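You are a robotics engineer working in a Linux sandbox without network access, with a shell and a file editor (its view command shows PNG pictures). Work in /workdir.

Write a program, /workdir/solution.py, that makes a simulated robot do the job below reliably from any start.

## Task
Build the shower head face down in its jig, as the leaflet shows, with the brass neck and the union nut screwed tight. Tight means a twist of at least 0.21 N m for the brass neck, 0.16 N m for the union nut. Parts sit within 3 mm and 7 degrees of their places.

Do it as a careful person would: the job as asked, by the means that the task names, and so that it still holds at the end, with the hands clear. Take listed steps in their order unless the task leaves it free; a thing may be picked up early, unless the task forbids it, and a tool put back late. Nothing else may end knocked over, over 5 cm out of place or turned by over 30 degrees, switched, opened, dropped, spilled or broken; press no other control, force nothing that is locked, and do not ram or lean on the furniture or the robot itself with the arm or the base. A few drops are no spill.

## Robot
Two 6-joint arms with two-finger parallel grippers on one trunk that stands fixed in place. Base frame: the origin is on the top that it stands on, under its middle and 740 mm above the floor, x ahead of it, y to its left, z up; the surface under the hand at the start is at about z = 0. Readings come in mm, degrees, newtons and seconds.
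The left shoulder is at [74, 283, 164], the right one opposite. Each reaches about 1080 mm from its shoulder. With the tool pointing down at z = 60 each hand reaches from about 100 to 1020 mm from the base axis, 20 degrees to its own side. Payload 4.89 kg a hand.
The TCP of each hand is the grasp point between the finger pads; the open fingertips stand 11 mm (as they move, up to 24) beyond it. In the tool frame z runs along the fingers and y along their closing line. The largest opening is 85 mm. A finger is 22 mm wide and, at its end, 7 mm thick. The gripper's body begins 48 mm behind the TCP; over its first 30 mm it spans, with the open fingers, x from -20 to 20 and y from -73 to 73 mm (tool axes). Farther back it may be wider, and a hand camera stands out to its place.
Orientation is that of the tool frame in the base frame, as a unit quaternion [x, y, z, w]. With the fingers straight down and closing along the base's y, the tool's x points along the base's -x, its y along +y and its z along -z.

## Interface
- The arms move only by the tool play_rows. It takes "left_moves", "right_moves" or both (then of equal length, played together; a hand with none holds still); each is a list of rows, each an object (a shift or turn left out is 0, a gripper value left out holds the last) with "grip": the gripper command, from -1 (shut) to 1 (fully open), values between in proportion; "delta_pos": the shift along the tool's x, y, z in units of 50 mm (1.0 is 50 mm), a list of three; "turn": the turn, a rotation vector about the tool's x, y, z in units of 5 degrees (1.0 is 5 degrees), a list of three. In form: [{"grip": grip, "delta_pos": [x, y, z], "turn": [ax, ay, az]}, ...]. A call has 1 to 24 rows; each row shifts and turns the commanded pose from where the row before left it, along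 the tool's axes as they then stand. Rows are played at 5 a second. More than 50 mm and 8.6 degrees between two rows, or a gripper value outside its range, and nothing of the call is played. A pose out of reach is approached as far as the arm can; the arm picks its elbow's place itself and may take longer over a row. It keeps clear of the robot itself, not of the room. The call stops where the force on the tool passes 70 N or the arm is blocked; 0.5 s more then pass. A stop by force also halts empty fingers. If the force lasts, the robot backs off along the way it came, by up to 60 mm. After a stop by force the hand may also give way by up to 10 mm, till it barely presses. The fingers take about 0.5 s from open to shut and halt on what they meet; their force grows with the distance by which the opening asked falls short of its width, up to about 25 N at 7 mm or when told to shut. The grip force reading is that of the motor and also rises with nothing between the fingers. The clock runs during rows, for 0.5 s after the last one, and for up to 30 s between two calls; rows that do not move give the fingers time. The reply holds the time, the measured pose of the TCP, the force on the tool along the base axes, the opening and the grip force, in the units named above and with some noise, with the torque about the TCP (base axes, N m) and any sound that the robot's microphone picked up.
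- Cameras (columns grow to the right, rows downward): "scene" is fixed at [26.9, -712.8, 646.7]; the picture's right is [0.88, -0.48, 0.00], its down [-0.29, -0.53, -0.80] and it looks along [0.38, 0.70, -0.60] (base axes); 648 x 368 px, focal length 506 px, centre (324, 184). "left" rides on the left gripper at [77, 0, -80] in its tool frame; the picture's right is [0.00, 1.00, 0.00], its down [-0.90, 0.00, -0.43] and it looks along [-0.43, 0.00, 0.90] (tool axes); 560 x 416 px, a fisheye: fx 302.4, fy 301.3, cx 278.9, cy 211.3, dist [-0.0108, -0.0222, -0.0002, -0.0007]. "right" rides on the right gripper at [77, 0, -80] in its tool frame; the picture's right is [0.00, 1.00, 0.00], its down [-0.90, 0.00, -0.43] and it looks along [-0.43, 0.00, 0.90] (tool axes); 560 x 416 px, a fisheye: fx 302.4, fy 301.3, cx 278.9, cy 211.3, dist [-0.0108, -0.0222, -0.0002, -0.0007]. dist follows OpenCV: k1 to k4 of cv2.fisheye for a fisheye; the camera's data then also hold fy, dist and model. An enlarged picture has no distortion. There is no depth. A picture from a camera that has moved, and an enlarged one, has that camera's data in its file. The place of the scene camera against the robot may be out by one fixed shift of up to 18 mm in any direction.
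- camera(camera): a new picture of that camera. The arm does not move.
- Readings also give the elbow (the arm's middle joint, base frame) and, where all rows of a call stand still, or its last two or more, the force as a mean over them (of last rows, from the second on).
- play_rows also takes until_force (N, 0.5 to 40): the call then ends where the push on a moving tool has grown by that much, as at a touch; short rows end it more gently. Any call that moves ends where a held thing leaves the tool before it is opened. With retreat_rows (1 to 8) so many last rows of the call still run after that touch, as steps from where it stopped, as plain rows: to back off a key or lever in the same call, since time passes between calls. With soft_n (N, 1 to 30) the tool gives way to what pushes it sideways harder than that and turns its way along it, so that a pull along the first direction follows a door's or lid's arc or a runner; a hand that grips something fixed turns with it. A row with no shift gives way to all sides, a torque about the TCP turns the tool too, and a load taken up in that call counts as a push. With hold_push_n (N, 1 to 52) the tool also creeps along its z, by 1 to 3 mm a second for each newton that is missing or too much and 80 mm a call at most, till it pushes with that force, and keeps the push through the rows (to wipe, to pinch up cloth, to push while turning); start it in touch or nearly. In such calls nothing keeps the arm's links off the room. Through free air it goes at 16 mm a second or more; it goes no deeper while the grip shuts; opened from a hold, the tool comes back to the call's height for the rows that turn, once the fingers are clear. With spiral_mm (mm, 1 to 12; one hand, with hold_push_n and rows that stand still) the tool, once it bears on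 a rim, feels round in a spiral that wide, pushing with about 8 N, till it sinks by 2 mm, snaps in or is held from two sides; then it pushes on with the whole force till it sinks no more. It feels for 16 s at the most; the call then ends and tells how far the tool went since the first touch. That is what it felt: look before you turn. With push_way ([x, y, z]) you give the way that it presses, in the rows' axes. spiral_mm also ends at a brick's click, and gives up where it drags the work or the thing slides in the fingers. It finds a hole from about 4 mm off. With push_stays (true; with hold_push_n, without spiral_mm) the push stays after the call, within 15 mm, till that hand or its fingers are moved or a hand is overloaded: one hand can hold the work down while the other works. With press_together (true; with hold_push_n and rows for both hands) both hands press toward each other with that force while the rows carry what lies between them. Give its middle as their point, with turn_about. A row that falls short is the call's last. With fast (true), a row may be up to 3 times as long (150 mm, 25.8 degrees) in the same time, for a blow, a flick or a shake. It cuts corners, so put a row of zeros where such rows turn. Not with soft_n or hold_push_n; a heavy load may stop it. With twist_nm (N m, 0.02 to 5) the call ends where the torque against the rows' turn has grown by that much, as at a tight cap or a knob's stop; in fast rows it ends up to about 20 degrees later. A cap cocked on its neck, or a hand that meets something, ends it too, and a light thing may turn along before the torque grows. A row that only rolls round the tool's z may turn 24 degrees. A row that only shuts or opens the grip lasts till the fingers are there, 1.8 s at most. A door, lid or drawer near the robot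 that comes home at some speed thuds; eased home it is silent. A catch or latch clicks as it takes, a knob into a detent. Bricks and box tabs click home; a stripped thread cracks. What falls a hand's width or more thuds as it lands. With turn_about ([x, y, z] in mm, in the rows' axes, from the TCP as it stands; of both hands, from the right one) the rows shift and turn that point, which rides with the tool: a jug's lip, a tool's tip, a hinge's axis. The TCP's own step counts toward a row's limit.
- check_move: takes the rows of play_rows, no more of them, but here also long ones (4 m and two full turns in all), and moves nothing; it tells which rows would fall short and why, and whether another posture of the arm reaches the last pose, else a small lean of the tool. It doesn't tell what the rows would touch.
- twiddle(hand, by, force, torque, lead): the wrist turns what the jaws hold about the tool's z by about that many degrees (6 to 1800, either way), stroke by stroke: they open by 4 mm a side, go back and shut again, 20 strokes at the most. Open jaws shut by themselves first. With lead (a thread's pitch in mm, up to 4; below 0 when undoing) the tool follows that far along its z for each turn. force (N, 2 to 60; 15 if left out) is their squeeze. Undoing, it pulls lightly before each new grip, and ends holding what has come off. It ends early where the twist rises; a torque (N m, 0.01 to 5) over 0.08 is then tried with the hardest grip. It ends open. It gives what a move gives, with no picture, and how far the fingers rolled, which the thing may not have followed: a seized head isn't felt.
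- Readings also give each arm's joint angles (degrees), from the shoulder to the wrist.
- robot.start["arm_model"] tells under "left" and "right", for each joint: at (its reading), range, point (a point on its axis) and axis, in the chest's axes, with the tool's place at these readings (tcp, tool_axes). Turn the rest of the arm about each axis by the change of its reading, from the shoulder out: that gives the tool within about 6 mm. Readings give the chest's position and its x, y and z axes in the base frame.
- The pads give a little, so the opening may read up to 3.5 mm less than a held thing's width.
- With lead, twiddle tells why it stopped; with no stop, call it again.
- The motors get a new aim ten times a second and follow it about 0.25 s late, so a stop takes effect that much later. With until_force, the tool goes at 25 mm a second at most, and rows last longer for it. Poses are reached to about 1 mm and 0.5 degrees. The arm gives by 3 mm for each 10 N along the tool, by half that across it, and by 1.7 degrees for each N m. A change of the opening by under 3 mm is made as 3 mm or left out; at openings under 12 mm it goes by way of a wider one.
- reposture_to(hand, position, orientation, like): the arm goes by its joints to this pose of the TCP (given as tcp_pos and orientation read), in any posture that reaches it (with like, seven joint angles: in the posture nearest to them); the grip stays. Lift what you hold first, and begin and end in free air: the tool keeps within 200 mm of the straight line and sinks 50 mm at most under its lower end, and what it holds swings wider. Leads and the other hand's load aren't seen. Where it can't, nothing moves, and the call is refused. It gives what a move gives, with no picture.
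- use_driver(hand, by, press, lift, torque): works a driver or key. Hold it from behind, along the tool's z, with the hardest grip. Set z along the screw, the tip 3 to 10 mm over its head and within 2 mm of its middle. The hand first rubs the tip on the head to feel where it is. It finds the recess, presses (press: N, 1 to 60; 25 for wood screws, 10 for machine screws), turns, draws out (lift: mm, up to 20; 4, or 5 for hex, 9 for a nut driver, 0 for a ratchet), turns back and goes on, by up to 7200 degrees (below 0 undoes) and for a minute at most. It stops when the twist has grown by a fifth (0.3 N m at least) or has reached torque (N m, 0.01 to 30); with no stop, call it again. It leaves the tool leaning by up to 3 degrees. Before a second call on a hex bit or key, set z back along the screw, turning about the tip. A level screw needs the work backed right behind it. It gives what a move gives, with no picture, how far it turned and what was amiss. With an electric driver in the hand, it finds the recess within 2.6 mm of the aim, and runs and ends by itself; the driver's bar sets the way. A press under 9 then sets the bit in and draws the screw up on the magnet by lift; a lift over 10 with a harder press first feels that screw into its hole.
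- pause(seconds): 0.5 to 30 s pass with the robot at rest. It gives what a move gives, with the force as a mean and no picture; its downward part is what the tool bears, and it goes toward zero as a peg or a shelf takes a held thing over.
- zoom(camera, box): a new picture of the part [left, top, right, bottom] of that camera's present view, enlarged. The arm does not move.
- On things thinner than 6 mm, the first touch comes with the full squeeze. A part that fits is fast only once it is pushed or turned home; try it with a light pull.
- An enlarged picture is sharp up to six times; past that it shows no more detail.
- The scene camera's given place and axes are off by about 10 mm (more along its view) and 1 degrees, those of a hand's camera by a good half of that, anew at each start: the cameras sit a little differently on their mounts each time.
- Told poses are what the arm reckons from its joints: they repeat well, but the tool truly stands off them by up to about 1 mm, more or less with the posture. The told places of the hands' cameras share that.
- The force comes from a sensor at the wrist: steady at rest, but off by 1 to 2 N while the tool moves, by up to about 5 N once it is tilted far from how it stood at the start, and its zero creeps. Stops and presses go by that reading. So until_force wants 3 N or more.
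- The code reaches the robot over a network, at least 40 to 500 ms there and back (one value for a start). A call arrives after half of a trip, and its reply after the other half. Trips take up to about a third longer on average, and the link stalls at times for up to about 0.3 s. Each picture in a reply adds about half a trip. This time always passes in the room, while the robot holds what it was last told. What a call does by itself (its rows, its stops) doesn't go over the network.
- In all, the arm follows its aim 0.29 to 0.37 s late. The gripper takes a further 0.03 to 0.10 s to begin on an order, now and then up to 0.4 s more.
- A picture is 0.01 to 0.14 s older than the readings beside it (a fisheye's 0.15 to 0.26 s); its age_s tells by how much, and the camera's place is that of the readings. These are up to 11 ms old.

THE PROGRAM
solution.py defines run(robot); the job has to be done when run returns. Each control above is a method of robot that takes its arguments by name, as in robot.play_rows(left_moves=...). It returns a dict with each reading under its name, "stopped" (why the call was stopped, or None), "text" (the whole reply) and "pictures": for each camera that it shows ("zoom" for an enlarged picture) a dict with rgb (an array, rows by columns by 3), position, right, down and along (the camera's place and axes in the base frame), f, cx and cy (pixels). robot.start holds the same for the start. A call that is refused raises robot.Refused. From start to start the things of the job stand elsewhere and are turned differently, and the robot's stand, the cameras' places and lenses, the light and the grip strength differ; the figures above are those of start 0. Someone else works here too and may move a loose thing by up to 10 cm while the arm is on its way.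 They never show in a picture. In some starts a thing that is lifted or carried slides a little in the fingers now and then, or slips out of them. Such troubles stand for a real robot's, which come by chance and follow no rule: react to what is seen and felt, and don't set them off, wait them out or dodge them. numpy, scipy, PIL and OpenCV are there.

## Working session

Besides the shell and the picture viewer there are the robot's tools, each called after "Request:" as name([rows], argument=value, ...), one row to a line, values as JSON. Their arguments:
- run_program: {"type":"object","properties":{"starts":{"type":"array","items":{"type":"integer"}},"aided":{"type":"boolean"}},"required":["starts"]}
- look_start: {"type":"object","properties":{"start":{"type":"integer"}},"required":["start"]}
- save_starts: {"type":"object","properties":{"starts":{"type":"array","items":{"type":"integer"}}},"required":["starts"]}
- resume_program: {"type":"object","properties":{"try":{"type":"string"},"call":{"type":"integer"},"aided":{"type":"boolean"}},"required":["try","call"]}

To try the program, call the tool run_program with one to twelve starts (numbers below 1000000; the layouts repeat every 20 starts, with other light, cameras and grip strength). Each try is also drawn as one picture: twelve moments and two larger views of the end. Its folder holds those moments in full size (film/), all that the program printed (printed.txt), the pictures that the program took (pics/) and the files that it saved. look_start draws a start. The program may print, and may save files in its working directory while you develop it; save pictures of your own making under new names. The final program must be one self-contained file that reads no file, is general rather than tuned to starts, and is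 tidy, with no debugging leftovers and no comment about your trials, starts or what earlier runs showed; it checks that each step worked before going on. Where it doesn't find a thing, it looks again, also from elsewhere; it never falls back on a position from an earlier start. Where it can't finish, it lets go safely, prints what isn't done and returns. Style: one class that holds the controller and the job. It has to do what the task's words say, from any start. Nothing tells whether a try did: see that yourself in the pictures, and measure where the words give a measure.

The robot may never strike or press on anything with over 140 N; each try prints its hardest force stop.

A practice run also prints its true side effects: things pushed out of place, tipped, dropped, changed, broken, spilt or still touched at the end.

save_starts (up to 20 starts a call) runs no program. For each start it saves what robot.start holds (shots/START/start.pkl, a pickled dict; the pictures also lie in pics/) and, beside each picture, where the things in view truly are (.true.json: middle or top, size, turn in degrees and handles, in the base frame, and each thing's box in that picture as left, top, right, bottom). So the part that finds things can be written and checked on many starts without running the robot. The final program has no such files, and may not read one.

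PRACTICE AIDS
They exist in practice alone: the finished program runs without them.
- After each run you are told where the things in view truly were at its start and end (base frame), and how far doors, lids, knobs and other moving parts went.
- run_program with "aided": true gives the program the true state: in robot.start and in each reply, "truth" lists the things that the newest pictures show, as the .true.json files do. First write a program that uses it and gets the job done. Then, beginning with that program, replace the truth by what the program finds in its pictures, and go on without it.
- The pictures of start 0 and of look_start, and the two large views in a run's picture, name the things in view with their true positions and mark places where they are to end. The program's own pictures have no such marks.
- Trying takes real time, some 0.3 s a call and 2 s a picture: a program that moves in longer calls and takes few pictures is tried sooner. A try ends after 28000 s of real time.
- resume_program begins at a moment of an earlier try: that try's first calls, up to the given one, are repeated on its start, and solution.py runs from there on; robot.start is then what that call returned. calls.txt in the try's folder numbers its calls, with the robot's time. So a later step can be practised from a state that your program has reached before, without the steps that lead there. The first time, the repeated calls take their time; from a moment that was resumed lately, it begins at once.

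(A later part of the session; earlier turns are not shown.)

```bash
cd /workdir; sed -n 1,420p dev/sol.py
```

```text
"""Builds the shower head face down in its jig.

The hand cameras find the jig, the leaflet and the parts by fitting models of their edges to enlarged pictures.
Each part is taken by the nearer hand, measured in the fingers, lined up over the jig, pressed home and inspected.
A part that can't be taken from straight above, or that has fallen over, is first stood on a free spot.
Lengths are in mm, angles in degrees, and poses are 4 x 4 matrices in the base frame.
"""
import cv2
import numpy as np
from numpy.linalg import inv, norm
from scipy import ndimage
from scipy.optimize import least_squares
from scipy.spatial.transform import Rotation

# The parts in the leaflet's order.  Heights are those of the part's foot over the table: `entry` where it may first
# meet what is built, `rest` where a push leaves it and `seat` where it ends.  `tip` is the height of the fingertips
# over the foot, `width` the opening they hold it with, and `twist` how tight it is screwed (N m).
PARTS = {
    "plate": dict(label="spray plate", entry=17, rest=12, seat=12, tip=11.5, width=18),
    "mat": dict(label="nozzle mat", entry=50.5, rest=15, seat=15, tip=4, width=28),
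    "cover": dict(label="chrome cover", entry=50.5, rest=20.3, seat=20.3, tip=9.5, width=48),
    "neck": dict(label="brass neck", entry=50.5, rest=46.7, seat=42, tip=2.5, width=31.5, twist=0.21),
    "limiter": dict(label="flow limiter", entry=65, rest=56, seat=56, tip=9.7, width=13.6),
    "ball": dict(label="swivel ball", entry=73, rest=64.5, seat=64.5, tip=16.4, width=20.1),
    "nut": dict(label="union nut", entry=97.5, rest=61.7, seat=57, tip=4, width=37.7, twist=0.16),
    "strainer": dict(label="inlet strainer", entry=97.5, rest=90, seat=90, tip=10.2, width=13.3),
}
SQUARE_PARTS = ("plate", "mat", "cover")
THREAD_PITCH = 1.5

# Half sections, with the origin in the middle of the foot.  `round` is turned about z and `square` is swept round
# a square (`longer` along y); each lists (radius or half width, height, whether that corner shows as an edge).
# `dots` gives the height and radius of the nozzles.
SHAPES = {
    "jig": dict(square=[(0, 0, 0), (68.2, 0, 1), (68.2, 17, 1), (0, 17, 0)], longer=7.0),
    "plate": dict(round=[(0, 3, 0), (9, 3, 0), (9, 37, 1), (7.6, 38.5, 1), (0, 38.5, 0)],
                  square=[(0, 0, 0), (50, 0, 0), (50, 7.6, 1), (47.7, 7.6, 1), (46, 3, 0), (0, 3, 0)],
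                  dots=(3.2, 1.75)),
    "mat": dict(round=[(9.5, 0, 0), (15, 0, 0), (15, 12.5, 1), (14, 13.5, 0), (9.5, 13.5, 1)],
                square=[(15, 0, 0), (45.6, 0, 0), (45.6, 3, 1), (15, 3, 0)], dots=(3.1, 1.9)),
    "cover": dict(round=[(9.5, 0, 0), (24, 0, 0), (24, 19.6, 1), (22, 21.6, 1), (9.5, 21.6, 1)],
                  square=[(24, 0, 0), (50, 0, 0), (50, 2, 1), (24, 2, 0)]),
    "neck": dict(round=[(0, 0, 0), (15, 0, 0), (15, 13, 0), (13.9, 13.5, 0), (13.9, 22, 1), (12.9, 23, 1),
                        (8.6, 23, 1), (7.4, 21.8, 1), (7.4, 14, 0), (0, 14, 0)]),
    "limiter": dict(round=[(0, 0, 0), (6, 0, 0), (7, 1, 1), (7, 3.2, 1), (7, 4.8, 1), (7, 16, 1), (6, 17, 1),
                           (4, 17.2, 1), (0, 17.2, 0)]),
    "ball": dict(round=[(0, 0, 0), (9, 0, 0), (12.5, 9, 0), (10, 15.5, 1), (10, 26.5, 0), (10.4, 26.7, 1),
                        (10.4, 32.1, 1), (9.5, 33, 1), (8.1, 33, 1), (7, 31.8, 1), (7, 24.5, 0), (0, 24.5, 0)]),
    "nut": dict(round=[(14, 0, 0), (18, 0, 0), (18, 24, 0), (17.9, 25, 1), (11, 25, 1), (11, 23, 0), (14, 20, 0)]),
    "strainer": dict(round=[(0, 0, 0), (6, 0, 0), (6.6, 1, 1), (6.6, 7.4, 0), (10, 7.4, 1), (10, 9.6, 1),
                            (7, 10, 1), (7, 17, 1), (4, 20, 1), (0, 20, 0)]),
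}
JIG_HEIGHT = 17
GOOD_FIT = 0.36  # the share of a model's outline that has to be found in the picture

SIDES = {"left": 1, "right": -1}
WRIST_LENGTH = 242  # from the TCP back to the middle of the wrist
ARM_OFFSET = 137  # from the plane that an arm swings in to its wrist and shoulder
NEAREST_WRIST = 268  # the least distance of a wrist from its arm's base
CARRY_HEIGHT = 52
SURVEY_HEIGHT = 340
SURVEY_VIEWS = ((400, 60, 12), (420, 340, 12), (260, 150, 20), (380, 400, 35))  # x, y to the hand's side, lean
PARKING = (380, 400)

CELL = 2.0
PLAN = np.stack(np.meshgrid(np.arange(-100, 760, CELL), np.arange(-760, 760, CELL), [8.0], indexing="ij"), -1)[:, :, 0]


def frame(position=(0, 0, 0), turn=(0, 0, 0)):
    """The pose with this position and rotation vector; stacks of them give a stack of poses."""
    position, turn = np.broadcast_arrays(np.asarray(position, float), np.asarray(turn, float))
    pose = np.tile(np.eye(4), position.shape[:-1] + (1, 1))
    pose[..., :3, :3] = Rotation.from_rotvec(turn.copy(), degrees=True).as_matrix()
    pose[..., :3, 3] = position
    return pose


def as_pose(step):
    return frame(step[..., :3], step[..., 3:])


def as_step(pose):
    return np.r_[pose[:3, 3], Rotation.from_matrix(pose[:3, :3]).as_rotvec(degrees=True)]


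def apply(pose, points):
    shift = pose[..., None, :3, 3] if pose.ndim > 2 else pose[:3, 3]
    return np.asarray(points, float) @ np.swapaxes(pose[..., :3, :3], -1, -2) + shift


def raised(pose, height):
    return frame((0, 0, height)) @ pose


def wrap(angle, period=360):
    return (angle + period / 2) % period - period / 2


def heading_of(pose):
    """The direction at right angles to the pose's y axis, seen from above."""
    return np.degrees(np.arctan2(-pose[0, 1], pose[1, 1]))


def tilt_of(pose):
    return np.degrees(np.arccos(np.clip(pose[2, 2], -1, 1)))


def hand_pose(position, heading=0.0, lean=0.0):
    """A tool pose with a level closing line; the wrist leans toward the heading, and the camera sits opposite."""
    return frame(position, (0, 0, heading)) @ frame(turn=(0, 180 + lean, 0))


def lean_of(tool):
    fingers = (frame(turn=(0, 0, -heading_of(tool))) @ tool)[:3, 2]
    return np.degrees(np.arctan2(-fingers[0], -fingers[2]))


def tip_reach(width):
    """How far the fingertips stand beyond the TCP at this opening."""
    return np.sqrt(57.2 ** 2 - (width / 2 - 5) ** 2) - 32.4


def prism(pose, low, high, half=(0, 0), radius=0):
    """A solid between two heights of a pose; its section is a rectangle grown by a radius."""
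    return pose @ frame((0, 0, (low + high) / 2)), np.array([*half, (high - low) / 2], float), radius


def rod(start, end, radius):
    way = np.subtract(end, start, dtype=float)
    turn = Rotation.align_vectors([way], [(0, 0, 1)])[0].as_rotvec(degrees=True)
    return prism(frame(start, turn), 0, norm(way), radius=radius)


def distance(points, solids):
    """From each point to the nearest solid; below zero inside one."""
    nearest = np.full(points.shape[:-1], np.inf)
    for pose, half, radius in solids:
        beyond = np.abs(apply(inv(pose), points)) - half
        across = norm(np.maximum(beyond[..., :2], 0), axis=-1) + np.minimum(beyond[..., :2].max(-1), 0) - radius
        gap = np.hypot(np.maximum(across, 0), np.maximum(beyond[..., 2], 0))
        nearest = np.minimum(nearest, gap + np.minimum(np.maximum(across, beyond[..., 2]), 0))
    return nearest


def extent(name, kind=None):
    """The greatest radius (or half width) and height of a shape, or of one kind of its sections."""
    return np.max([corner[:2] for key in ([kind] if kind else ("round", "square"))
                   for corner in SHAPES[name].get(key, [])], axis=0)


def sample(image, pixels):
    pixels = pixels.astype(np.float32)
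    return cv2.remap(image, pixels[..., 0], pixels[..., 1], cv2.INTER_LINEAR, borderMode=cv2.BORDER_REPLICATE)


def project(view, points):
    local = (points - view["pose"][:3, 3]) @ view["pose"][:3, :3]
    if view["dist"] is None:
        return local[..., :2] / np.maximum(local[..., 2:], 1) * view["focal"] + view["centre"]
    off = np.maximum(norm(local[..., :2], axis=-1, keepdims=True), 1e-9)
    angle = np.arctan2(off, local[..., 2:])
    bent = angle * np.polyval([*view["dist"][::-1], 1], np.minimum(angle, 1.3) ** 2)
    return local[..., :2] / off * bent * view["focal"] + view["centre"]


class ShowerHeadBuilder:
    """The controller and the job.  A step that went wrong raises InterruptedError and is tried again;
    RuntimeError means that the job can't go on."""

    def __init__(self, robot):
        self.robot = robot
        self.readings = dict(robot.start)
        self.bases = {hand: np.array(robot.start["arm_model"][hand]["point"][0][:2], float) for hand in SIDES}
        self.mounts = {hand: np.eye(4) for hand in SIDES}  # each camera's true pose in its told one
        self.lenses = {}  # each hand camera's latest whole view
        self.sections = {}
        self.jig = None
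        self.furniture = [prism(frame(), 0, 52, radius=53), prism(frame(), 50, 85, (48, 24)),
                          prism(frame((-27, 0, 0)), 83, 106, (113, 30)), rod((15, 0, 100), (-110, 0, 600), 24),
                          *[prism(frame((*base, 0)), 0, 230, radius=76) for base in self.bases.values()]]
        self.loose = {}  # the pose of each part that is known to lie somewhere
        self.fit_quality = {}
        self.last_seen = {}
        self.built = {}
        self.hand = "right"  # the hand at work
        self.held = None  # the name of the part in that hand, and its pose in the tool frame

    # ---------------------------------------------------------------- the robot's controls

    def call(self, control, **arguments):
        try:
            reply = getattr(self.robot, control)(**arguments)
        except self.robot.Refused as refusal:
            raise InterruptedError(f"{control} was refused: {refusal}") from refusal
        self.readings.update(reply)
        return reply

    def reading(self, name):
        return self.readings[f"{self.hand}_{name}"]

    def tool(self, hand=None):
        hand = hand or self.hand
        turn = Rotation.from_quat(self.readings[f"{hand}_orientation"]).as_rotvec(degrees=True)
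        return frame(self.readings[f"{hand}_tcp_pos"], turn)

    def play(self, rows, **options):
        """Plays rows on the working hand, and tells whether they ended early at a touch that was asked for."""
        for first in range(0, len(rows), 24):
            stopped = self.call("play_rows", **{f"{self.hand}_moves": rows[first:first + 24]}, **options)["stopped"]
            self.check_hold(stopped)
            if stopped and not options:
                raise InterruptedError(stopped)
            if stopped:
                return True
        return False

    def check_hold(self, stopped=None):
        if self.held and (self.reading("width") < PARTS[self.held[0]]["width"] - 7 or "left the tool" in (stopped or "")):
            self.last_seen[self.held[0]] = (self.tool() @ self.held[1])[:3, 3]
            self.held = None
            raise InterruptedError("it slipped out of the fingers")

    def rows_through(self, poses, pace, turn=8):
        rows, last = [], self.tool()
        for pose in poses:
            start, step = last, as_step(inv(last) @ pose)
            count = int(np.ceil(max(norm(step[:3]) / pace, norm(step[3:]) / turn, 1)))
            for share in np.arange(1, count + 1) / count:
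                reached = start @ as_pose(step * share)
                row, last = as_step(inv(last) @ reached), reached
                rows.append({"delta_pos": (row[:3] / 50).tolist(), "turn": (row[3:] / 5).tolist()})
        return rows

    def move(self, *poses, pace=30):
        self.play(self.rows_through(poses, pace) + [{}])
        if norm((inv(self.tool()) @ poses[-1])[:3, 3]) > 8:
            raise InterruptedError("the arm fell short of its goal")

    def rise(self, height):
        self.move(raised(self.tool(), height), pace=20)

    def feel_to(self, pose, force=4):
        """Goes to a pose, gently; gives the distance that was left where something was touched."""
        touched = self.play(self.rows_through([pose], 4), until_force=force)
        return norm((inv(self.tool()) @ pose)[:3, 3]) if touched else 0.0

    def grip(self, width):
        self.play([{"grip": float(np.clip(width / 42.5 - 1, -1, 1))}])

    def let_go(self):
        name, held = self.held
        self.held = None
        self.note(name, self.tool() @ held)
        self.grip(self.reading("width") + 16)
        self.rise(45)

    # ---------------------------------------------------------------- moving clear of things

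    def solids_of(self, name, pose):
        solids = []
        if "round" in SHAPES[name]:
            radius, height = extent(name, "round")
            solids.append(prism(pose, 0, height, radius=radius + 1))
        if "square" in SHAPES[name]:
            half, height = extent(name, "square")
            solids.append(prism(pose, 0, height, (half, half + SHAPES[name].get("longer", 0))))
        return solids

    def obstacles(self, without=()):
        things = {"jig": self.jig, **self.built, **self.loose}
        return self.furniture + [solid for name, pose in things.items() if pose is not None and name not in without
                                 for solid in self.solids_of(name, pose)]

    @staticmethod
    def hull_of(name):
        """Points on the outside of a part, in its own frame."""
        angle = np.radians(np.arange(0, 360, 15))
        circle = np.c_[np.cos(angle), np.sin(angle)]
        outlines = {"round": circle, "square": circle / np.abs(circle).max(1, keepdims=True)}
        return np.vstack([np.c_[outline * size, np.full(len(angle), z)] for kind, outline in outlines.items()
                          for size, z, _ in SHAPES[name].get(kind, [])])

    def spheres(self, width):
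        """The hand at this opening, with what it holds, as spheres (x, y, z, radius) in the tool frame."""
        tip, half = tip_reach(width), width / 2
        spheres = [(x, side * (half + 4 + 0.25 * back), tip - back, 4 + 0.1 * back)
                   for x in (-7, 0, 7) for side in (-1, 1) for back in (4, 12, 20, 28, 38)]
        spheres += [(x, y * min(half + out, 66), z, 11) for x in (-9, 9) for y in (-1, -0.6, -0.2, 0.2, 0.6, 1)
                    for out, z in ((18, -28), (36, -45), (45, -60), (45, -76))]
        spheres += [(x, y, -100, 20) for x in (-38, 55, 80) for y in (-10, 10)]
        spheres += [(0, 0, -z, 40 if z < 200 else 56) for z in range(105, 300, 25)]
        if self.held:
            spheres += [(*point, 0) for point in apply(self.held[1], self.hull_of(self.held[0]))]
        return np.array(spheres)

    @staticmethod
    def clearances(poses, spheres, solids):
        return (distance(apply(np.array(poses), spheres[:, :3]), solids) - spheres[:, 3]).min(-1)

    @staticmethod
    def lowest(pose, spheres):
        return (apply(pose, spheres[:, :3])[:, 2] - spheres[:, 3]).min()

    def bearing(self, hand, radius, azimuth):
        """The direction that an arm points in when its wrist stands at this place round its base."""
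        return azimuth + SIDES[hand] * np.degrees(np.arcsin(min(ARM_OFFSET / radius, 1)))

    def posture(self, hand, tool):
        """The radius and azimuth of the wrist round its base, and the roll and lean of the tool."""
        x, y = apply(tool, (0, 0, -WRIST_LENGTH))[:2] - self.bases[hand]
        radius, azimuth = np.hypot(x, y), np.degrees(np.arctan2(y, x))
        return np.array([radius, azimuth, wrap(heading_of(tool) - self.bearing(hand, radius, azimuth)), lean_of(tool)])

    def route(self, goal, spheres, floor, bulge):
        """Tool poses up from where it is, round the arm's base with everything above `floor`, and down to the goal."""
        start = self.tool()
        first, last = self.posture(self.hand, start), self.posture(self.hand, goal)
        change = np.abs(last - first)
        length = np.hypot(change[0] + 2 * abs(bulge), np.radians(change[1]) * max(first[0], last[0]))
        crossing = []
        for share in np.linspace(0, 1, int(max(length / 20, (change[1:].sum()) / 6)) + 2):
            radius, azimuth, roll, lean = first + share * (last - first)
            radius = max(radius + bulge * np.sin(np.pi * share), min(first[0], last[0], NEAREST_WRIST))
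            wrist = self.bases[self.hand] + radius * np.array([np.cos(np.radians(azimuth)), np.sin(np.radians(azimuth))])
            pose = hand_pose((*wrist, 0), self.bearing(self.hand, radius, azimuth) + roll, lean)
            pose = pose @ frame((0, 0, WRIST_LENGTH))
            ramps = [end[2, 3] - max(norm(end[:2, 3] - pose[:2, 3]) - 90, 0) for end in (start, goal)]
            crossing.append(raised(pose, max(floor - self.lowest(pose, spheres), max(ramps) - pose[2, 3])))
        up, down = (np.arange(0, over[2, 3] - end[2, 3], 20) for end, over in ((start, crossing[0]), (goal, crossing[-1])))
        return [raised(start, z) for z in up] + crossing + [raised(goal, z) for z in down[:0:-1]] + [goal]

    def in_reach(self, poses):
        picked = [poses[k] for k in np.unique(np.linspace(0, len(poses) - 1, 22).round().astype(int))]
        rows = self.rows_through(picked, pace=2000, turn=180)
        return "every row is in reach" in self.call("check_move", **{f"{self.hand}_moves": rows})["text"]

    def travel(self, goal, then=()):
        """Takes the lowest clear way to a goal from which the poses `then` are in reach; False if there is none."""
        spheres, solids, refused = self.spheres(self.reading("width")), self.obstacles(), 0
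        for floor in CARRY_HEIGHT + np.array([0, 25, 60, 120, 240]):
            for bulge in (0, -60, 60, -130, 130):
                way = self.route(goal, spheres, floor, bulge)
                room = self.clearances(way, spheres, solids)
                away = [norm(np.array(way)[:, :2, 3] - end[:2, 3], axis=1) for end in (way[0], goal)]
                if (room < np.minimum(np.minimum(room[0] + 0.1 * away[0], room[-1] + 0.1 * away[1]) - 1.5, 11)).any():
                    continue
                if self.in_reach(way + list(then)):
                    self.move(*way[1:])
                    return True
                refused += 1
                if refused == 3:
                    return False
        return False

    def travel_to_best(self, options, hover=0):
        """Goes to `hover` above the cheapest of these (cost, tool pose) that can be reached, and gives that pose."""
        for cost, pose in sorted(options, key=lambda option: option[0])[:20]:
            if cost < np.inf and self.travel(raised(pose, hover), [pose]):
                return pose
        raise InterruptedError("the hand found no clear way")

    def cost_of(self, poses, spheres, solids):
        """How awkward a tool pose is, with the others on its way in; infinite where it can't be taken."""
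        radius, _, roll, _ = self.posture(self.hand, poses[0])
        if radius < NEAREST_WRIST or abs(roll) > 160:
            return np.inf
        room = self.clearances(poses, spheres, solids).min()
        cramped = 4 * max(14 - room, 0) + 30 * max(5 - room, 0) + max(290 - radius, 0) / 2
        return np.inf if room < 1 else cramped + abs(roll) / 15 + max(abs(roll) - 130, 0)

    def go_above(self, place, height, headings, lean=0):
        """Brings the TCP over a place, in the handiest of these headings."""
        spheres, solids = self.spheres(self.reading("width")), self.obstacles()
        poses = [hand_pose((*place[:2], height), heading, lean) for heading in headings]
        self.travel_to_best([(self.cost_of([pose], spheres, solids), pose) for pose in poses])

    def park(self):
        goal = hand_pose((PARKING[0], SIDES[self.hand] * PARKING[1], SURVEY_HEIGHT))
        if norm(goal[:3, 3] - self.tool()[:3, 3]) > 30:
            self.travel_to_best([(0, goal)])

    def use(self, hand):
        if hand != self.hand:
            self.park()
            self.hand = hand

    # ---------------------------------------------------------------- fitting models to pictures

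    def view_of(self, picture):
        axes = np.column_stack([picture[key] for key in ("right", "down", "along")])
        told = frame(picture["position"], Rotation.from_matrix(axes).as_rotvec(degrees=True))
        return dict(rgb=picture["rgb"].astype(np.float32), told=told, pose=told @ self.mounts[self.hand],
                    focal=np.array([picture["f"], picture.get("fy", picture["f"])]), dist=picture.get("dist"),
                    centre=np.array([picture["cx"], picture["cy"]]), tool=self.tool(), width=self.reading("width"))

    def picture(self):
        self.lenses[self.hand] = self.view_of(self.call("camera", camera=self.hand)["pictures"][self.hand])
        return self.lenses[self.hand]

    def zoom(self, points):
        """An enlarged view that holds these points."""
        lens = self.lenses[self.hand]
        now = dict(lens, pose=self.tool() @ inv(lens["tool"]) @ lens["told"] @ self.mounts[self.hand])
        pixels, size = project(now, np.asarray(points)), np.array(lens["rgb"].shape[1::-1])
        half = np.clip(np.ptp(pixels, axis=0).max() / 2 + 4, 36, size.min() / 2)
        middle = np.clip((pixels.min(0) + pixels.max(0)) / 2, half, size - half)
        box = [int(edge) for edge in (*middle - half, *middle + half)]
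        return self.view_of(self.call("zoom", camera=self.hand, box=box)["pictures"]["zoom"])

    def zoom_on(self, *things, margin=8):
        """An enlarged view of these (name, pose)."""
        points = np.vstack([apply(pose, self.hull_of(name)) for name, pose in things])
        return self.zoom(points[:, None].repeat(6, 1).reshape(-1, 3) + np.tile(np.r_[np.eye(3), -np.eye(3)] * margin, (len(points), 1)))

    def inside(self, name, points):
        """Which points (in the thing's own frame) lie within its material."""
        shape, hit = SHAPES[name], np.zeros(points.shape[:-1], bool)
        for kind in {"round", "square"} & set(shape):
            if (name, kind) not in self.sections:
                section = np.zeros((420, 800), np.uint8)
```

```bash
cd /workdir; sed -n 420,730p dev/sol.py
```

```text
                section = np.zeros((420, 800), np.uint8)
                cv2.fillPoly(section, [np.int32(np.array(shape[kind])[:, :2] * 10 + (0.5, 5.5))], 1)
                self.sections[name, kind] = cv2.erode(section, np.ones((3, 3), np.uint8)) > 0
            x, y, z = np.moveaxis(points, -1, 0)
            span = np.hypot(x, y) if kind == "round" else np.maximum(np.abs(x), np.abs(y) - shape.get("longer", 0))
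            hit |= self.sections[name, kind][np.clip(z * 10 + 5.5, 0, 419).astype(int),
                                             np.clip(span * 10 + 0.5, 0, 799).astype(int)]
        return hit

    @staticmethod
    def behind_hand(view, points):
        """Which points the gripper hides from its own camera."""
        to_tool = inv(view["tool"])
        eye, points = apply(to_tool, view["pose"][:3, 3]), apply(to_tool, points)
        hidden = np.zeros(points.shape[:-1], bool)
        for x in (20, 11.5, 6, 0, -6, -11.5, -20):
            share = (eye[0] - x) / np.maximum(eye[0] - points[..., 0], 1e-6)
            y, z = (eye[k] + share * (points[..., k] - eye[k]) for k in (1, 2))
            back, out = tip_reach(view["width"]) - z, np.abs(y) - view["width"] / 2
            finger = (abs(x) < 12) & (back > -1) & (out > 0) & (out < 9 + 0.4 * back)
            linkage = (back > 33) & (out > min(0, 10 - view["width"] / 2) * (back - 33) / 30) & (np.abs(y) < 77)
            hidden |= (share < 1) & (finger | linkage | (z < -44))
        return hidden

    def outline(self, name, pose, view, others):
        """Points and tangents (in the thing's own frame) along those of its edges that this view shows."""
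        shape, eye, pieces = SHAPES[name], apply(inv(pose), view["pose"][:3, 3]), []

        def ring(middle, radius, count):
            angle = np.linspace(0, 2 * np.pi, count, endpoint=False)
            spoke = np.c_[np.cos(angle), np.sin(angle), np.zeros(count)]
            pieces.append(np.c_[middle + radius * spoke, np.cross((0, 0, 1), spoke)])

        def line(start, end, count):
            way = np.subtract(end, start)
            pieces.append(np.c_[start + np.outer(np.linspace(0.04, 0.96, count), way), np.tile(way / norm(way), (count, 1))])

        profile = shape.get("round", [])
        for (radius0, z0, _), (radius, z, shows) in zip(profile, profile[1:]):
            if shows:
                ring((0, 0, z), radius, 48)
            for side in (-1, 1) if shows and radius0 == radius and z > z0 + 4 else ():
                angle = np.arctan2(eye[1], eye[0]) + side * np.arccos(min(radius / np.hypot(*eye[:2]), 1))
                x, y = radius * np.cos(angle), radius * np.sin(angle)
                line((x, y, z0), (x, y, z), 8)
        for half, z, shows in shape.get("square", []):
            corners = np.array([(1, 1), (-1, 1), (-1, -1), (1, -1), (1, 1)]) * (half, half + shape.get("longer", 0))
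            for start, end in zip(corners, corners[1:]) if shows else ():
                line((*start, z), (*end, z), 30)
        for x, y in np.mgrid[-40:41:10, -40:41:10].reshape(2, -1).T if "dots" in shape else ():
            if np.hypot(x, y) > 17:
                ring((x, y, shape["dots"][0]), shape["dots"][1], 4)
        points, tangents = np.hsplit(np.vstack(pieces), 2)

        towards = (eye - points) / norm(eye - points, axis=1, keepdims=True)
        rays = points[:, None] + towards[:, None] * np.r_[0.3:3:0.3, 3:70:0.8, 70:130:2][:, None]
        hidden = self.inside(name, rays).any(1) | self.behind_hand(view, apply(pose, points))
        for other, place in others:
            hidden |= self.inside(other, apply(inv(place) @ pose, rays)).any(1)
        pixels = project(view, apply(pose, points))
        hidden |= ((pixels < 4) | (pixels > np.array(view["rgb"].shape[1::-1]) - 5)).any(1)
        return points[~hidden], tangents[~hidden]

    @staticmethod
    def normals(view, pose, points, tangents):
        pixels = project(view, apply(pose, points))
        along = project(view, apply(pose, points + 0.05 * tangents)) - pixels
        along /= np.maximum(norm(along, axis=-1, keepdims=True), 1e-9)
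        return pixels, np.stack([along[..., 1], -along[..., 0]], -1)

    def agreement(self, name, poses, view, blur, others):
        """For each of these poses, how well the picture's edges run along the thing's outline (-1 to 1)."""
        if blur not in view:
            smooth = np.log(cv2.GaussianBlur(view["rgb"], (0, 0), blur) + 20)
            gx, gy = (cv2.Sobel(smooth, -1, *axis) * blur / 8 for axis in ((1, 0), (0, 1)))
            energy = (gx * gx + gy * gy).sum(-1) + 0.03 ** 2
            view[blur] = np.dstack([(gx * gx - gy * gy).sum(-1) / energy, 2 * (gx * gy).sum(-1) / energy])
        points, tangents = self.outline(name, poses[len(poses) // 2], view, others)
        scores = np.zeros(len(poses))
        for first in range(0, len(poses) if len(points) > 20 else 0, 500):
            pixels, normal = self.normals(view, poses[first:first + 500], points, tangents)
            field, (nx, ny) = sample(view[blur], pixels), np.moveaxis(normal, -1, 0)
            scores[first:first + 500] = (field[..., 0] * (nx * nx - ny * ny) + field[..., 1] * 2 * nx * ny).mean(1)
        return scores

    @staticmethod
    def find_edges(view, pixels, normal, reach):
        """For each pixel, the offset along its normal to the likeliest edge, and a weight for that edge."""
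        if "smooth" not in view:
            view["smooth"] = cv2.GaussianBlur(view["rgb"], (0, 0), 0.8)
        steps = np.arange(-reach - 1.5, reach + 1.6, 0.5)
        across = pixels[:, None] + normal[:, None] * steps[:, None]
        along = (normal[:, ::-1] * (1, -1))[:, None]
        profile = sum(sample(view["smooth"], across + along * shift) for shift in (-1.5, 0, 1.5)) / 3
        slope = norm(profile[:, 4:] - profile[:, :-4], axis=-1)
        peak = (slope[:, 1:-1] >= slope[:, :-2]) & (slope[:, 1:-1] > slope[:, 2:])
        contrast = slope[:, 1:-1] / (profile[:, 3:-3].mean(-1) + 25)
        strength = contrast ** 2 / (contrast ** 2 + 0.08 ** 2) * peak
        best = (strength * contrast ** 0.25 * np.exp(-(steps[3:-3] / reach) ** 2)).argmax(1)
        rows = np.arange(len(best))
        before, at, after = (slope[rows, best + k] for k in range(3))
        shift = np.clip(0.5 * (before - after) / np.minimum(before - 2 * at + after, -1e-6), -0.5, 0.5)
        return steps[3:-3][best] + 0.5 * shift, strength[rows, best]

    def refine(self, name, views, axes, offset, step, spread, reaches, others):
        """Pulls the pose axes @ step @ offset onto the pictures' edges; gives the step and the share of outline found."""
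        outlines = [(view, *self.outline(name, axes @ as_pose(step) @ offset, view, others)) for view in views]
        outlines = [outline for outline in outlines if len(outline[1]) > 20]
        if not outlines:
            return step, 0.0
        for reach in reaches:
            poses, found = axes @ as_pose(step + np.r_[np.zeros((1, 6)), np.eye(6) * 0.01]) @ offset, []
            for view, points, tangents in outlines:
                pixels, normal = self.normals(view, poses[0], points, tangents)
                slopes = ((project(view, apply(poses[1:], points)) - pixels) * normal).sum(-1).T / 0.01
                found.append((slopes, *self.find_edges(view, pixels, normal, reach)))
            slopes, gaps, strength = (np.concatenate(column) for column in zip(*found))
            change = np.zeros(6)
            for scale in (reach, reach / 2, reach / 4):
                weight = strength / (1 + ((gaps - slopes @ change) / scale) ** 2) ** 2 / (0.5 * reach) ** 2
                change = np.linalg.solve(slopes.T * weight @ slopes + np.diag(spread ** -2.0),
                                         slopes.T * weight @ gaps - step / spread ** 2)
            step = step + change
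        return step, float(np.mean(strength * np.exp(-(gaps - slopes @ change) ** 2 / 1.5)))

    def locate(self, name, views, expected, spans, spread, others=(), axes=None):
        """Finds a thing's pose and the quality of that fit.  `spans` are searched round the expected pose and `spread`
        is how far it is likely to be off, both along and about `axes` (level ones at its middle, unless given)."""
        size, height = extent(name)
        if axes is None:
            axes = frame(apply(expected, (0, 0, height / 2)), (0, 0, heading_of(expected)))
        offset, spans, spread = inv(axes) @ expected, np.array(spans, float), np.array(spread, float)
        pixel = norm(axes[:3, 3] - views[0]["pose"][:3, 3]) / views[0]["focal"][0]
        unit, blur = np.r_[1, 1, 1.3, np.full(3, 57 / size)] * pixel, 2.0
        while np.prod(2 * np.ceil(spans / (1.5 * blur * unit)) + 1) > 5000:
            blur += 1
        ticks = [np.linspace(-span, span, 2 * int(np.ceil(span / (1.5 * blur * u))) + 1) for span, u in zip(spans, unit)]
        steps = np.stack(np.meshgrid(*ticks, indexing="ij"), -1).reshape(-1, 6)
        scores = sum(self.agreement(name, axes @ as_pose(steps) @ offset, view, blur, others) for view in views)
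        reaches, fits = [reach for reach in (2 * blur, 1.4 * blur, blur) if reach > 4] + [4, 3, 2, 2], []
        while len(fits) < 5 and scores.max() > -np.inf:
            start = steps[scores.argmax()]
            fits.append(self.refine(name, views, axes, offset, start, spread, reaches, others))
            scores[(np.abs(steps - start) < 2.2 * blur * unit).all(1)] = -np.inf
        step, quality = self.refine(name, views, axes, offset, max(fits, key=lambda fit: fit[1])[0], spread, (3, 2, 2), others)
        return axes @ as_pose(step) @ offset, quality

    # ---------------------------------------------------------------- finding things

    def from_above(self, view, solids):
        """The view drawn onto the plan of the table, and where it shows the table's level past these solids."""
        pixels, eye = project(view, PLAN), view["pose"][:3, 3]
        seen = ((pixels > 2) & (pixels < np.array(view["rgb"].shape[1::-1]) - 3)).all(-1)
        seen &= (norm(pixels - view["centre"], axis=-1) < 0.96 * view["focal"][0])
        seen = np.uint8(seen & ~ndimage.maximum_filter(self.behind_hand(view, PLAN), 25))
        angle = np.radians(np.arange(11, 360, 22.5))
        circle = np.c_[np.cos(angle), np.sin(angle)]
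        for pose, half, radius in solids:
            section = np.sign(circle) * half[:2] + circle * (radius + 6)
            corners = np.vstack([apply(pose, np.c_[section, np.full(len(circle), z)]) for z in np.linspace(-1, 1, 9) * half[2]])
            corners = corners[corners[:, 2] < eye[2] - 25]
            if len(corners):
                shadow = eye[:2] + (corners - eye)[:, :2] * (eye[2] - PLAN[0, 0, 2]) / (eye[2] - corners[:, 2:])
                cv2.fillConvexPoly(seen, cv2.convexHull(np.int32((shadow - PLAN[0, 0, :2])[:, ::-1] / CELL)), 0)
        return sample(cv2.GaussianBlur(view["rgb"], (0, 0), 0.8), pixels), seen > 0

    def arm_links(self):
        links = []
        for hand, base in self.bases.items():
            bearing = np.radians(self.bearing(hand, *self.posture(hand, self.tool(hand))[:2]))
            inward = SIDES[hand] * np.array([np.sin(bearing), -np.cos(bearing), 0])
            hub = np.r_[base, self.readings["chest position"][2]]
            links += [rod(hub, hub + 205 * inward, 66),
                      rod(hub + ARM_OFFSET * inward, self.readings[f"{hand}_elbow"] + ARM_OFFSET * inward, 60)]
        return links

    @staticmethod
    def redness(colours):
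        """The table is red, and nothing large on it is."""
        return (colours[..., 0] - colours[..., 1]) / (colours.sum(-1) + 30)

    @staticmethod
    def match(patch, half, headings, open_behind=False):
        """How well a rectangle of this half size matches the patches at each place of the plan, and its heading."""
        x, y = (np.indices((2 * int(norm(half) / CELL) + 21,) * 2) - int(norm(half) / CELL) - 10) * CELL
        scores = []
        for heading in np.radians(headings):
            along, across = x * np.cos(heading) + y * np.sin(heading), y * np.cos(heading) - x * np.sin(heading)
            out = np.maximum(np.abs(along) - half[0], np.abs(across) - half[1])
            border = (out > 0) & (out < 12) & ((along < half[0]) | (not open_behind))
            kernel = (out <= 0) / (out <= 0).sum() - border / border.sum()
            scores.append(cv2.filter2D(np.float32(patch), -1, kernel, borderType=cv2.BORDER_CONSTANT))
        return np.max(scores, 0), np.asarray(headings)[np.argmax(scores, 0)]

    @staticmethod
    def peaks(score, least, apart):
        cells = np.argwhere((score == ndimage.maximum_filter(score, int(2 * apart / CELL))) & (score > least))
        return sorted(map(tuple, cells), key=lambda cell: -score[cell])

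    def go_to_survey_view(self, x, y, lean):
        return self.travel(hand_pose((x, SIDES[self.hand] * y, SURVEY_HEIGHT), 0, lean))

    def find_furniture(self):
        """Finds the jig, the leaflet and the table's edges, beyond which walls may stand."""
        for self.hand in SIDES:
            self.move(raised(self.tool(), max(SURVEY_HEIGHT - self.tool()[2, 3], 0)))
        for self.hand in SIDES:
            self.park()
        reddest = np.full(PLAN.shape[:2], -np.inf)
        for views in (SURVEY_VIEWS[:2], SURVEY_VIEWS[2:]):
            for hand in SIDES:
                self.use(hand)
                for view in views:
                    if self.go_to_survey_view(*view):
                        colours, seen = self.from_above(self.picture(), self.furniture + self.arm_links())
                        reddest = np.where(seen, np.maximum(reddest, self.redness(colours)), reddest)
            table = reddest > 0.5 * np.percentile(reddest[reddest > -1], 75)
            patch, found = ~table & (reddest > -1), []
            for half, headings, behind in (((68, 75), range(-90, 90, 5), False), ((20, 210), np.arange(-30, 31, 1.5), True)):
                score, heading = self.match(patch, half, headings, behind)
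                cell = np.unravel_index(score.argmax(), score.shape)
                found.append((score[cell], frame((*PLAN[cell][:2], 0), (0, 0, heading[cell]))))
            if min(found[0][0], found[1][0]) > 0.62:
                break
        else:
            raise RuntimeError("the jig and the leaflet weren't found")
        self.jig, leaflet = found[0][1], found[1][1]
        self.furniture.append(prism(leaflet @ frame((-23, 0, 0), (0, 36, 0)) @ frame((60, 0, 0)), 0, 335, (60, 216)))
        labels, _ = ndimage.label(ndimage.minimum_filter(table, 11))
        top = PLAN[labels == np.bincount(labels[labels > 0]).argmax()]
        for x, y in ((top[:, 0].max() + 1010, 0), (0, top[:, 1].min() - 1010), (0, top[:, 1].max() + 1010)):
            self.furniture.append(prism(frame((x, y, 0)), 0, 280, (1000, 1000)))

    def calibrate(self):
        """Finds how the working hand's camera truly sits, and the jig, from views of the jig all round."""
        views, fits = [], []
        for heading, height in ((-100, 110), (-35, 110), (30, 110), (95, 110), (0, 180), (60, 180), (-60, 180)):
            if len(fits) < 4:
                bearing = self.bearing(self.hand, *self.posture(self.hand, hand_pose(self.jig[:3, 3]))[:2])
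                self.go_above(self.jig[:2, 3], height, bearing + heading + np.array([0, -15, 15]))
                view = self.zoom_on(("jig", self.jig), margin=22)
                fit, quality = self.locate("jig", [view], self.jig, (13, 13, 16, 0, 0, 0), (20, 20, 20, 2, 2, 5))
                if quality > 0.55:
                    views.append(view)
                    fits.append(fit)
        if len(fits) < 3:
            raise RuntimeError("the jig wasn't seen well enough")
        (half, height), longer = extent("jig"), SHAPES["jig"]["longer"]
        corners = np.array([(x * half, y * (half + longer), height) for x in (-1, 1) for y in (-1, 1)])

        def misfit(unknown):
            gaps = [(project(dict(view, pose=view["told"] @ as_pose(unknown[:6])), apply(self.jig @ as_pose(unknown[6:]), corners))
                     - project(view, apply(fit, corners))) * norm(fit[:3, 3] - view["pose"][:3, 3]) / view["focal"]
                    for view, fit in zip(views, fits)]
            return np.r_[np.ravel(gaps) / 0.5, unknown / (6, 6, 10, 0.7, 0.7, 0.7, 50, 50, 0.7, 0.15, 0.15, 20)]

        solved = least_squares(misfit, np.zeros(12), loss="soft_l1").x
        self.mounts[self.hand] = as_pose(solved[:6])
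        self.jig = self.jig @ frame((*solved[6:8], 0), (0, 0, solved[11]))

    def note(self, name, pose, quality=1.0):
        self.loose[name], self.fit_quality[name], self.last_seen[name] = pose, quality, pose[:3, 3]

    def identify(self, names, spot, span):
        """Zooms in on a pose of the plan, and notes the part that fits best there."""
        size = max(extent(name)[0] for name in names) * (1.42 if names[0] in SQUARE_PARTS else 1) + span
        view = self.zoom(apply(spot, np.mgrid[-1:2:2, -1:2:2, 0:2].reshape(3, -1).T * (size, size, 35)))
        fits = []
        for name in names:
            square, height = name in SQUARE_PARTS, 0 if name in SQUARE_PARTS else extent(name)[1] * 0.6 - PLAN[0, 0, 2]
            eye = view["pose"][:3, 3]
            expected = frame((*(eye[:2] - spot[:2, 3]) * height / eye[2], 0)) @ spot
            pose, quality = self.locate(name, [view], expected, (span, span, 0, 0, 0, 6 * square),
                                        (30, 30, 1, 0.3, 0.3, 10 if square else 0.01))
            fits.append((quality, name, pose))
        quality, name, pose = max(fits, key=lambda fit: fit[0])
        if quality > (self.fit_quality[name] if name in self.loose else GOOD_FIT):
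            self.note(name, raised(pose, -pose[2, 3]), quality)

    def scan(self):
        """Looks at whatever shows in the working hand's view and isn't accounted for."""
        view = self.picture()
        for square in (True, False):
            names = [name for name in PARTS if name not in self.built and (name in SQUARE_PARTS) == square]
            colours, seen = self.from_above(view, self.obstacles(self.doubtful()) + self.arm_links())
            if not seen.any() or set(names) <= set(self.loose) - set(self.doubtful()):
                continue
            patch = seen & (self.redness(colours) < 0.5 * np.percentile(self.redness(colours)[seen], 75))
            if square:
                score, heading = self.match(patch, (48, 48), np.arange(0, 90, 7.5))
                for cell in self.peaks(score, 0.5, 60)[:4]:
                    self.identify(names, frame((*PLAN[cell][:2], 0), (0, 0, heading[cell])), 9)
                continue
            seen &= ~ndimage.maximum_filter(ndimage.minimum_filter(patch, 25), 35)
            colours[~seen] = np.median(colours[seen], axis=0)
            contrast = norm(np.log(colours + 20) - np.log(cv2.medianBlur(np.uint8(colours), 31) + 20.0), axis=-1)
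            score = cv2.GaussianBlur(np.clip(contrast / 0.3 - 0.4, 0, 1) * seen, (0, 0), 4.0)
            for cell in self.peaks(score, 0.22, 20)[:7]:
                self.identify(names, frame((*PLAN[cell][:2], 0)), 10)

    def doubtful(self):
        return [name for name in self.loose if self.fit_quality[name] < 0.5]

    def survey(self, wanted):
        """Scans the table from high up until these parts are found."""
        for hand in sorted(SIDES, key=lambda hand: hand != self.hand):
            for view in SURVEY_VIEWS:
                if not set(wanted) <= set(self.loose) - set(self.doubtful()):
                    self.use(hand)
                    if self.go_to_survey_view(*view):
                        self.scan()
```

```bash
cd /workdir; sed -n 730,1030p dev/sol.py
```

```text
                        self.scan()

    def search(self, name):
        """Looks for a part round where it was last, and then all over the table."""
        if name in self.last_seen:
            place = self.last_seen[name]
            self.use("left" if place[1] > 0 else "right")
            if distance(place[None], self.solids_of("jig", raised(self.jig, place[2])))[0] < 0 and self.inspect(name):
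                return
            self.grip(85)
            for heading in (0, 90, -90):
                for lean in (0, 20):
                    try:
                        self.go_above(place, 200, heading + np.array([0, -25, 25]), lean)
                    except InterruptedError:
                        continue
                    self.scan()
                    break
                if name in self.loose:
                    return
        self.survey([name])
        if name not in self.loose:
            raise RuntimeError(f"the {PARTS[name]['label']} wasn't found")

    # ---------------------------------------------------------------- taking a part

    def grasps(self, name, pose):
        """The ways to take a part, as (cost, tool pose)."""
        part, ways = PARTS[name], []
        reach = tip_reach(part["width"])
        spheres, solids = self.spheres(part["width"] + 22), self.obstacles([name])
        if self.offset_from_jig(pose)[0] < 10:
            solids = self.furniture
        for turn in range(0, 360, 15):
            for lean in (0, 10, 20, 30, 40, -10, -20, -30, -40):
                low = 1 if lean >= 0 else -1  # the side on which a leaning pad's corner stands lowest
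                corner = pose @ frame(turn=(0, 0, turn)) @ hand_pose((low * max(11 - abs(lean) / 4, 4), 0, part["tip"]), 0, lean)
                tool = corner @ frame((low * 11, 0, -reach))
                direct = lean == 0 and (name not in SQUARE_PARTS or turn % 90 == 0)
                cost = self.cost_of([raised(tool, z) for z in (0, 15, 30, 50)], spheres, solids)
                ways.append((cost + (0 if direct else 70 + abs(lean) + 10 * (lean < 0)), tool))
        return ways

    def take(self, name):
        """Picks up a part and measures how it sits in the fingers."""
        part, pose, square = PARTS[name], self.loose[name], name in SQUARE_PARTS
        self.use("left" if pose[1, 3] > 0 else "right")
        self.grip(part["width"] + 22)
        grasp = inv(pose) @ self.travel_to_best(self.grasps(name, pose), hover=50)
        view = self.zoom_on((name, pose), margin=12)
        pose, quality = self.locate(name, [view], pose, (7, 7, 0, 0, 0, 3 * square),
                                    (10, 10, 0.5, 0.2, 0.2, 5 if square else 0.01))
        del self.loose[name]
        if quality < GOOD_FIT:
            raise InterruptedError("it isn't where it was seen")
        self.move(raised(pose @ grasp, 30))
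        if self.feel_to(pose @ grasp) > 3:
            raise InterruptedError("the fingers met something on their way down")
        self.grip(0)
        if abs(self.reading("width") - part["width"]) > 3:
            raise InterruptedError("the fingers didn't close on it")
        self.held = name, inv(self.tool()) @ pose
        self.rise(20)
        self.measure_hold()

    def measure_hold(self):
        """Finds the held part's pose in the fingers."""
        name, held = self.held
        square = name in SQUARE_PARTS
        squashed = np.diag([1, self.reading("width") / 30 if name == "mat" else 1, 1, 1])
        tool = self.tool()
        view = self.zoom_on((name, tool @ held))
        axes = tool @ frame((0, 0, tip_reach(self.reading("width")) - 8))
        pose, quality = self.locate(name, [view], tool @ squashed @ held, (3, 0 if square else 1.5, 4, 0, 4 * square, 4 * square),
                                    (10, 1, 10, 1, 8, 10 if square else 0.01), axes=axes)
        if quality < GOOD_FIT:
            self.play([{}])
            raise InterruptedError("it has shifted in the fingers")
        found = inv(squashed) @ inv(tool) @ pose
        self.held = name, frame(found[:3, 3], Rotation.from_matrix(found[:3, :3]).as_rotvec(degrees=True))

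    def is_ready(self):
        """Whether the held part can go onto the jig as it is held."""
        name, held = self.held
        part, pose = PARTS[name], hand_pose((0, 0, 0)) @ held
        tips = -tip_reach(part["width"]) - pose[2, 3]
        askew = name in SQUARE_PARTS and abs(wrap(heading_of(pose), 90)) > 12
        return tilt_of(pose) < 6 and abs(pose[0, 3]) < 5 and part["tip"] - 2 < tips < part["tip"] + 4 and not askew

    def set_down(self):
        """Stands the held part on a free spot where it can be taken from straight above."""
        name, held = self.held
        lean = np.degrees(np.arctan2(held[0, 2], -held[2, 2]))
        spheres, solids, here = self.spheres(self.reading("width") + 16), self.obstacles(), self.tool()[:3, 3]
        size, height = extent(name)
        spots = PLAN[100:330:12, ::12].reshape(-1, 3)
        spots = spots[(spots[:, 1] * SIDES[self.hand] > 15) & (norm(spots[:, :2] - self.bases[self.hand], axis=1) > 310)]
        room = distance(spots, solids) - size * (1.42 if name in SQUARE_PARTS else 1)
        costs = norm(spots - here, axis=1) / 10 + np.maximum(60 - room, 0)
        options = []
        for k in np.argsort(costs)[:10]:
            for heading in range(0, 360, 30):
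                tool = hand_pose((0, 0, 0), heading, lean)
                middle = apply(tool @ held, (0, 0, height / 2))
                tool = frame((*(spots[k] - middle)[:2], -self.lowest(tool, spheres))) @ tool
                options.append((costs[k] + self.cost_of([tool, raised(tool, 45)], spheres, solids), tool))
        tool = self.travel_to_best(options, hover=30)
        self.feel_to(raised(tool, -4))
        self.let_go()

    # ---------------------------------------------------------------- building

    def offset_from_jig(self, pose):
        """How far a pose stands off the jig's axis, and its height, tilt and turn against the jig."""
        local = inv(self.jig) @ pose
        return norm(local[:2, 3]), local[2, 3], tilt_of(local), abs(wrap(heading_of(local), 90))

    def is_at(self, name, pose, height):
        off, z, tilt, turn = self.offset_from_jig(pose)
        return off < 2.5 and abs(z - height) < 2 and tilt < 6 and (name not in SQUARE_PARTS or turn < 4)

    def see_jig(self, view, others):
        jig, quality = self.locate("jig", [view], self.jig, (3, 3, 0, 0, 0, 0), (5, 5, 1.5, 0.3, 0.3, 1), others)
        if quality < GOOD_FIT:
            raise InterruptedError("the jig wasn't seen")
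        return jig

    def inspect(self, name):
        """Looks for a part on top of what is built, from two sides, and notes it; tells whether it was seen."""
        part, square = PARTS[name], name in SQUARE_PARTS
        expected = raised(self.jig, part["rest"])
        below = [thing for thing in self.built.items() if thing[0] != name]
        self.grip(85)
        views = []
        for turn in ((0,), (90, -90)):
            self.go_above(self.jig[:2, 3], max(part["entry"], part["rest"] + extent(name)[1]) + 45,
                          heading_of(self.tool()) + np.array(turn))
            view = self.zoom_on(("jig", self.jig), (name, expected), margin=12)
            view["pose"] = self.jig @ inv(self.see_jig(view, below + [(name, expected)])) @ view["pose"]
            views.append(view)
        others = below + [("jig", self.jig)] * (name != "plate")
        pose, quality = self.locate(name, views, expected, (2, 2, 7, 0, 0, 2 * square),
                                    (4, 4, 10, 4, 4, 5 if square else 0.01), others)
        self.loose.pop(name, None)
        if quality > GOOD_FIT:
            self.note(name, pose)
        return quality > GOOD_FIT

    def line_up(self, goal):
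        """Brings the held part down to just above a pose, correcting on the way for the arm's friction."""
        for height, gain in ((8, 1), (5.5, 0.8), (4, 0.6), (3, 0.6), (2.5, 0.5), (2, 0.5), (2, 0.5), (2, 0.5)):
            pose = self.tool() @ self.held[1]
            step = as_step(inv(pose) @ raised(goal, height))
            if height < 3 and norm(step[:2]) < 0.35:
                break
            self.move(pose @ as_pose(step * (gain, gain, 1, gain, gain, gain)) @ inv(self.held[1]))

    def foot_height(self):
        return (self.tool() @ self.held[1])[2, 3]

    def press_down(self, height, feel_round):
        """Lowers and pushes the held part for as long as it sinks; tells whether its foot came down to this height."""
        for _ in range(6):
            before = self.foot_height()
            self.feel_to(raised(self.tool(), height - 1.5 - before))
            self.play([{}] * 5, hold_push_n=8)
            if self.foot_height() < height + 1.5:
                return True
            if self.foot_height() > before - 1:
                if not feel_round:
                    break
                self.play([{}] * 5, hold_push_n=10, spiral_mm=2)
                feel_round = False
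        return False

    def insert(self):
        """Carries the held part over the jig and presses it into its place."""
        name, held = self.held
        part, square = PARTS[name], name in SQUARE_PARTS
        spheres, options = self.spheres(part["width"] + 16), []
        for turn in range(0, 360, 90 if square else 30):
            tool = self.jig @ frame((0, 0, part["entry"] + 12), (0, 0, turn)) @ inv(held)
            swing = abs(self.posture(self.hand, tool)[2] - self.posture(self.hand, self.tool())[2])
            options.append((self.cost_of([tool, raised(tool, -45)], spheres, self.furniture) + swing / 30, tool))
        turn = round(heading_of(inv(self.jig) @ self.travel_to_best(options) @ held))
        for attempt in range(3):
            self.measure_hold()
            if not self.is_ready():
                raise InterruptedError("it has slid in the fingers")
            others = [*self.built.items(), (name, self.tool() @ self.held[1])]
            jig = self.see_jig(self.zoom_on(("jig", self.jig), margin=12), others)
            jig = frame(jig[:3, 3] * (1, 1, 0), (0, 0, heading_of(jig) + turn))
            self.line_up(raised(jig, part["entry"]))
            if self.press_down(part["rest"], feel_round=attempt > 0):
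                return self.let_go()
            self.rise(part["entry"] + 12 - self.foot_height())
        raise InterruptedError("it didn't go into its place")

    def screw(self, name):
        """Screws down a part that sits on its thread, and measures the twist that it bears."""
        part, pose = PARTS[name], self.loose.pop(name)
        self.grip(part["width"] + 16)
        height = pose[2, 3] + part["tip"] + tip_reach(part["width"])
        self.go_above(pose[:2, 3], height + 45, range(0, 360, 15))
        jig = self.see_jig(self.zoom_on(("jig", self.jig), margin=12), [*self.built.items(), (name, pose)])
        goal = hand_pose((*(jig @ inv(self.jig) @ pose)[:2, 3], height), heading_of(self.tool()))
        self.move(raised(goal, 25))
        if self.feel_to(goal) > 3:
            raise InterruptedError("the fingers met something on their way down")
        for _ in range(4):
            stopped = self.call("twiddle", hand=self.hand, by=720, force=20, torque=part["twist"] + 0.06, lead=THREAD_PITCH)["stopped"]
            if stopped:
                break
        else:
            raise InterruptedError("it didn't come tight")
        twist = self.measure_twist(part["twist"] + 0.04)
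        self.rise(45)
        if not self.inspect(name) or not self.is_at(name, self.loose[name], part["seat"]) or twist < part["twist"] + 0.01:
            raise InterruptedError("it isn't screwed tight")

    def measure_twist(self, enough):
        """Grips the screwed part and turns it on by small steps; gives the greatest twist that it bore."""
        width = self.reading("width")
        self.play([{}] * 3)
        idle, twist = self.reading("moment")[2], 0.0
        self.grip(0)
        for _ in range(20):
            self.play([{"turn": [0, 0, 0.4]}, {}, {}])
            twist = max(twist, self.reading("moment")[2] - idle)
            if twist > enough:
                break
        self.grip(width)
        return twist

    def advance(self, name):
        """Does the next thing that brings a part toward its seat."""
        part = PARTS[name]
        if name not in self.loose:
            self.search(name)
        pose = self.loose[name]
        if "twist" in part and self.is_at(name, pose, np.clip(pose[2, 3], part["seat"], part["rest"])):
            self.screw(name)
        elif not self.is_at(name, pose, part["seat"]):
            self.take(name)
            if not self.is_ready():
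                return self.set_down()
            self.insert()
            self.inspect(name)
            return
        self.built[name] = self.loose.pop(name)

    def recover(self):
        """Ends with an empty, open hand above the work."""
        if self.held:
            self.set_down()
        self.grip(max(self.reading("width") + 16, 45))
        self.rise(max(140 - self.tool()[2, 3], 0))

    def build(self):
        self.find_furniture()
        for hand in sorted(SIDES, key=lambda hand: hand != self.hand):
            self.use(hand)
            self.calibrate()
        self.survey(PARTS)
        troubles, tidy = 0, True
        for _ in range(90):
            name = next((name for name in PARTS if name not in self.built), None)
            if name is None:
                return
            try:
                if not tidy:
                    self.recover()
                tidy = True
                self.advance(name)
            except InterruptedError as trouble:
                print(f"The {PARTS[name]['label']}: {trouble}.")
                troubles, tidy = troubles + 1, False
                if troubles > 12:
                    break
        raise RuntimeError("too many tries went wrong")

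    def run(self):
        try:
            self.build()
            print("The shower head is built.")
        except (InterruptedError, RuntimeError) as reason:
            missing = ", ".join(part["label"] for name, part in PARTS.items() if name not in self.built)
            print(f"Stopped, as {reason}. Not in place: {missing}.")
        for step in (self.recover, self.park):
            try:
                step()
            except InterruptedError as trouble:
                print(f"While clearing the hand: {trouble}.")


def run(robot):
    ShowerHeadBuilder(robot).run()
```

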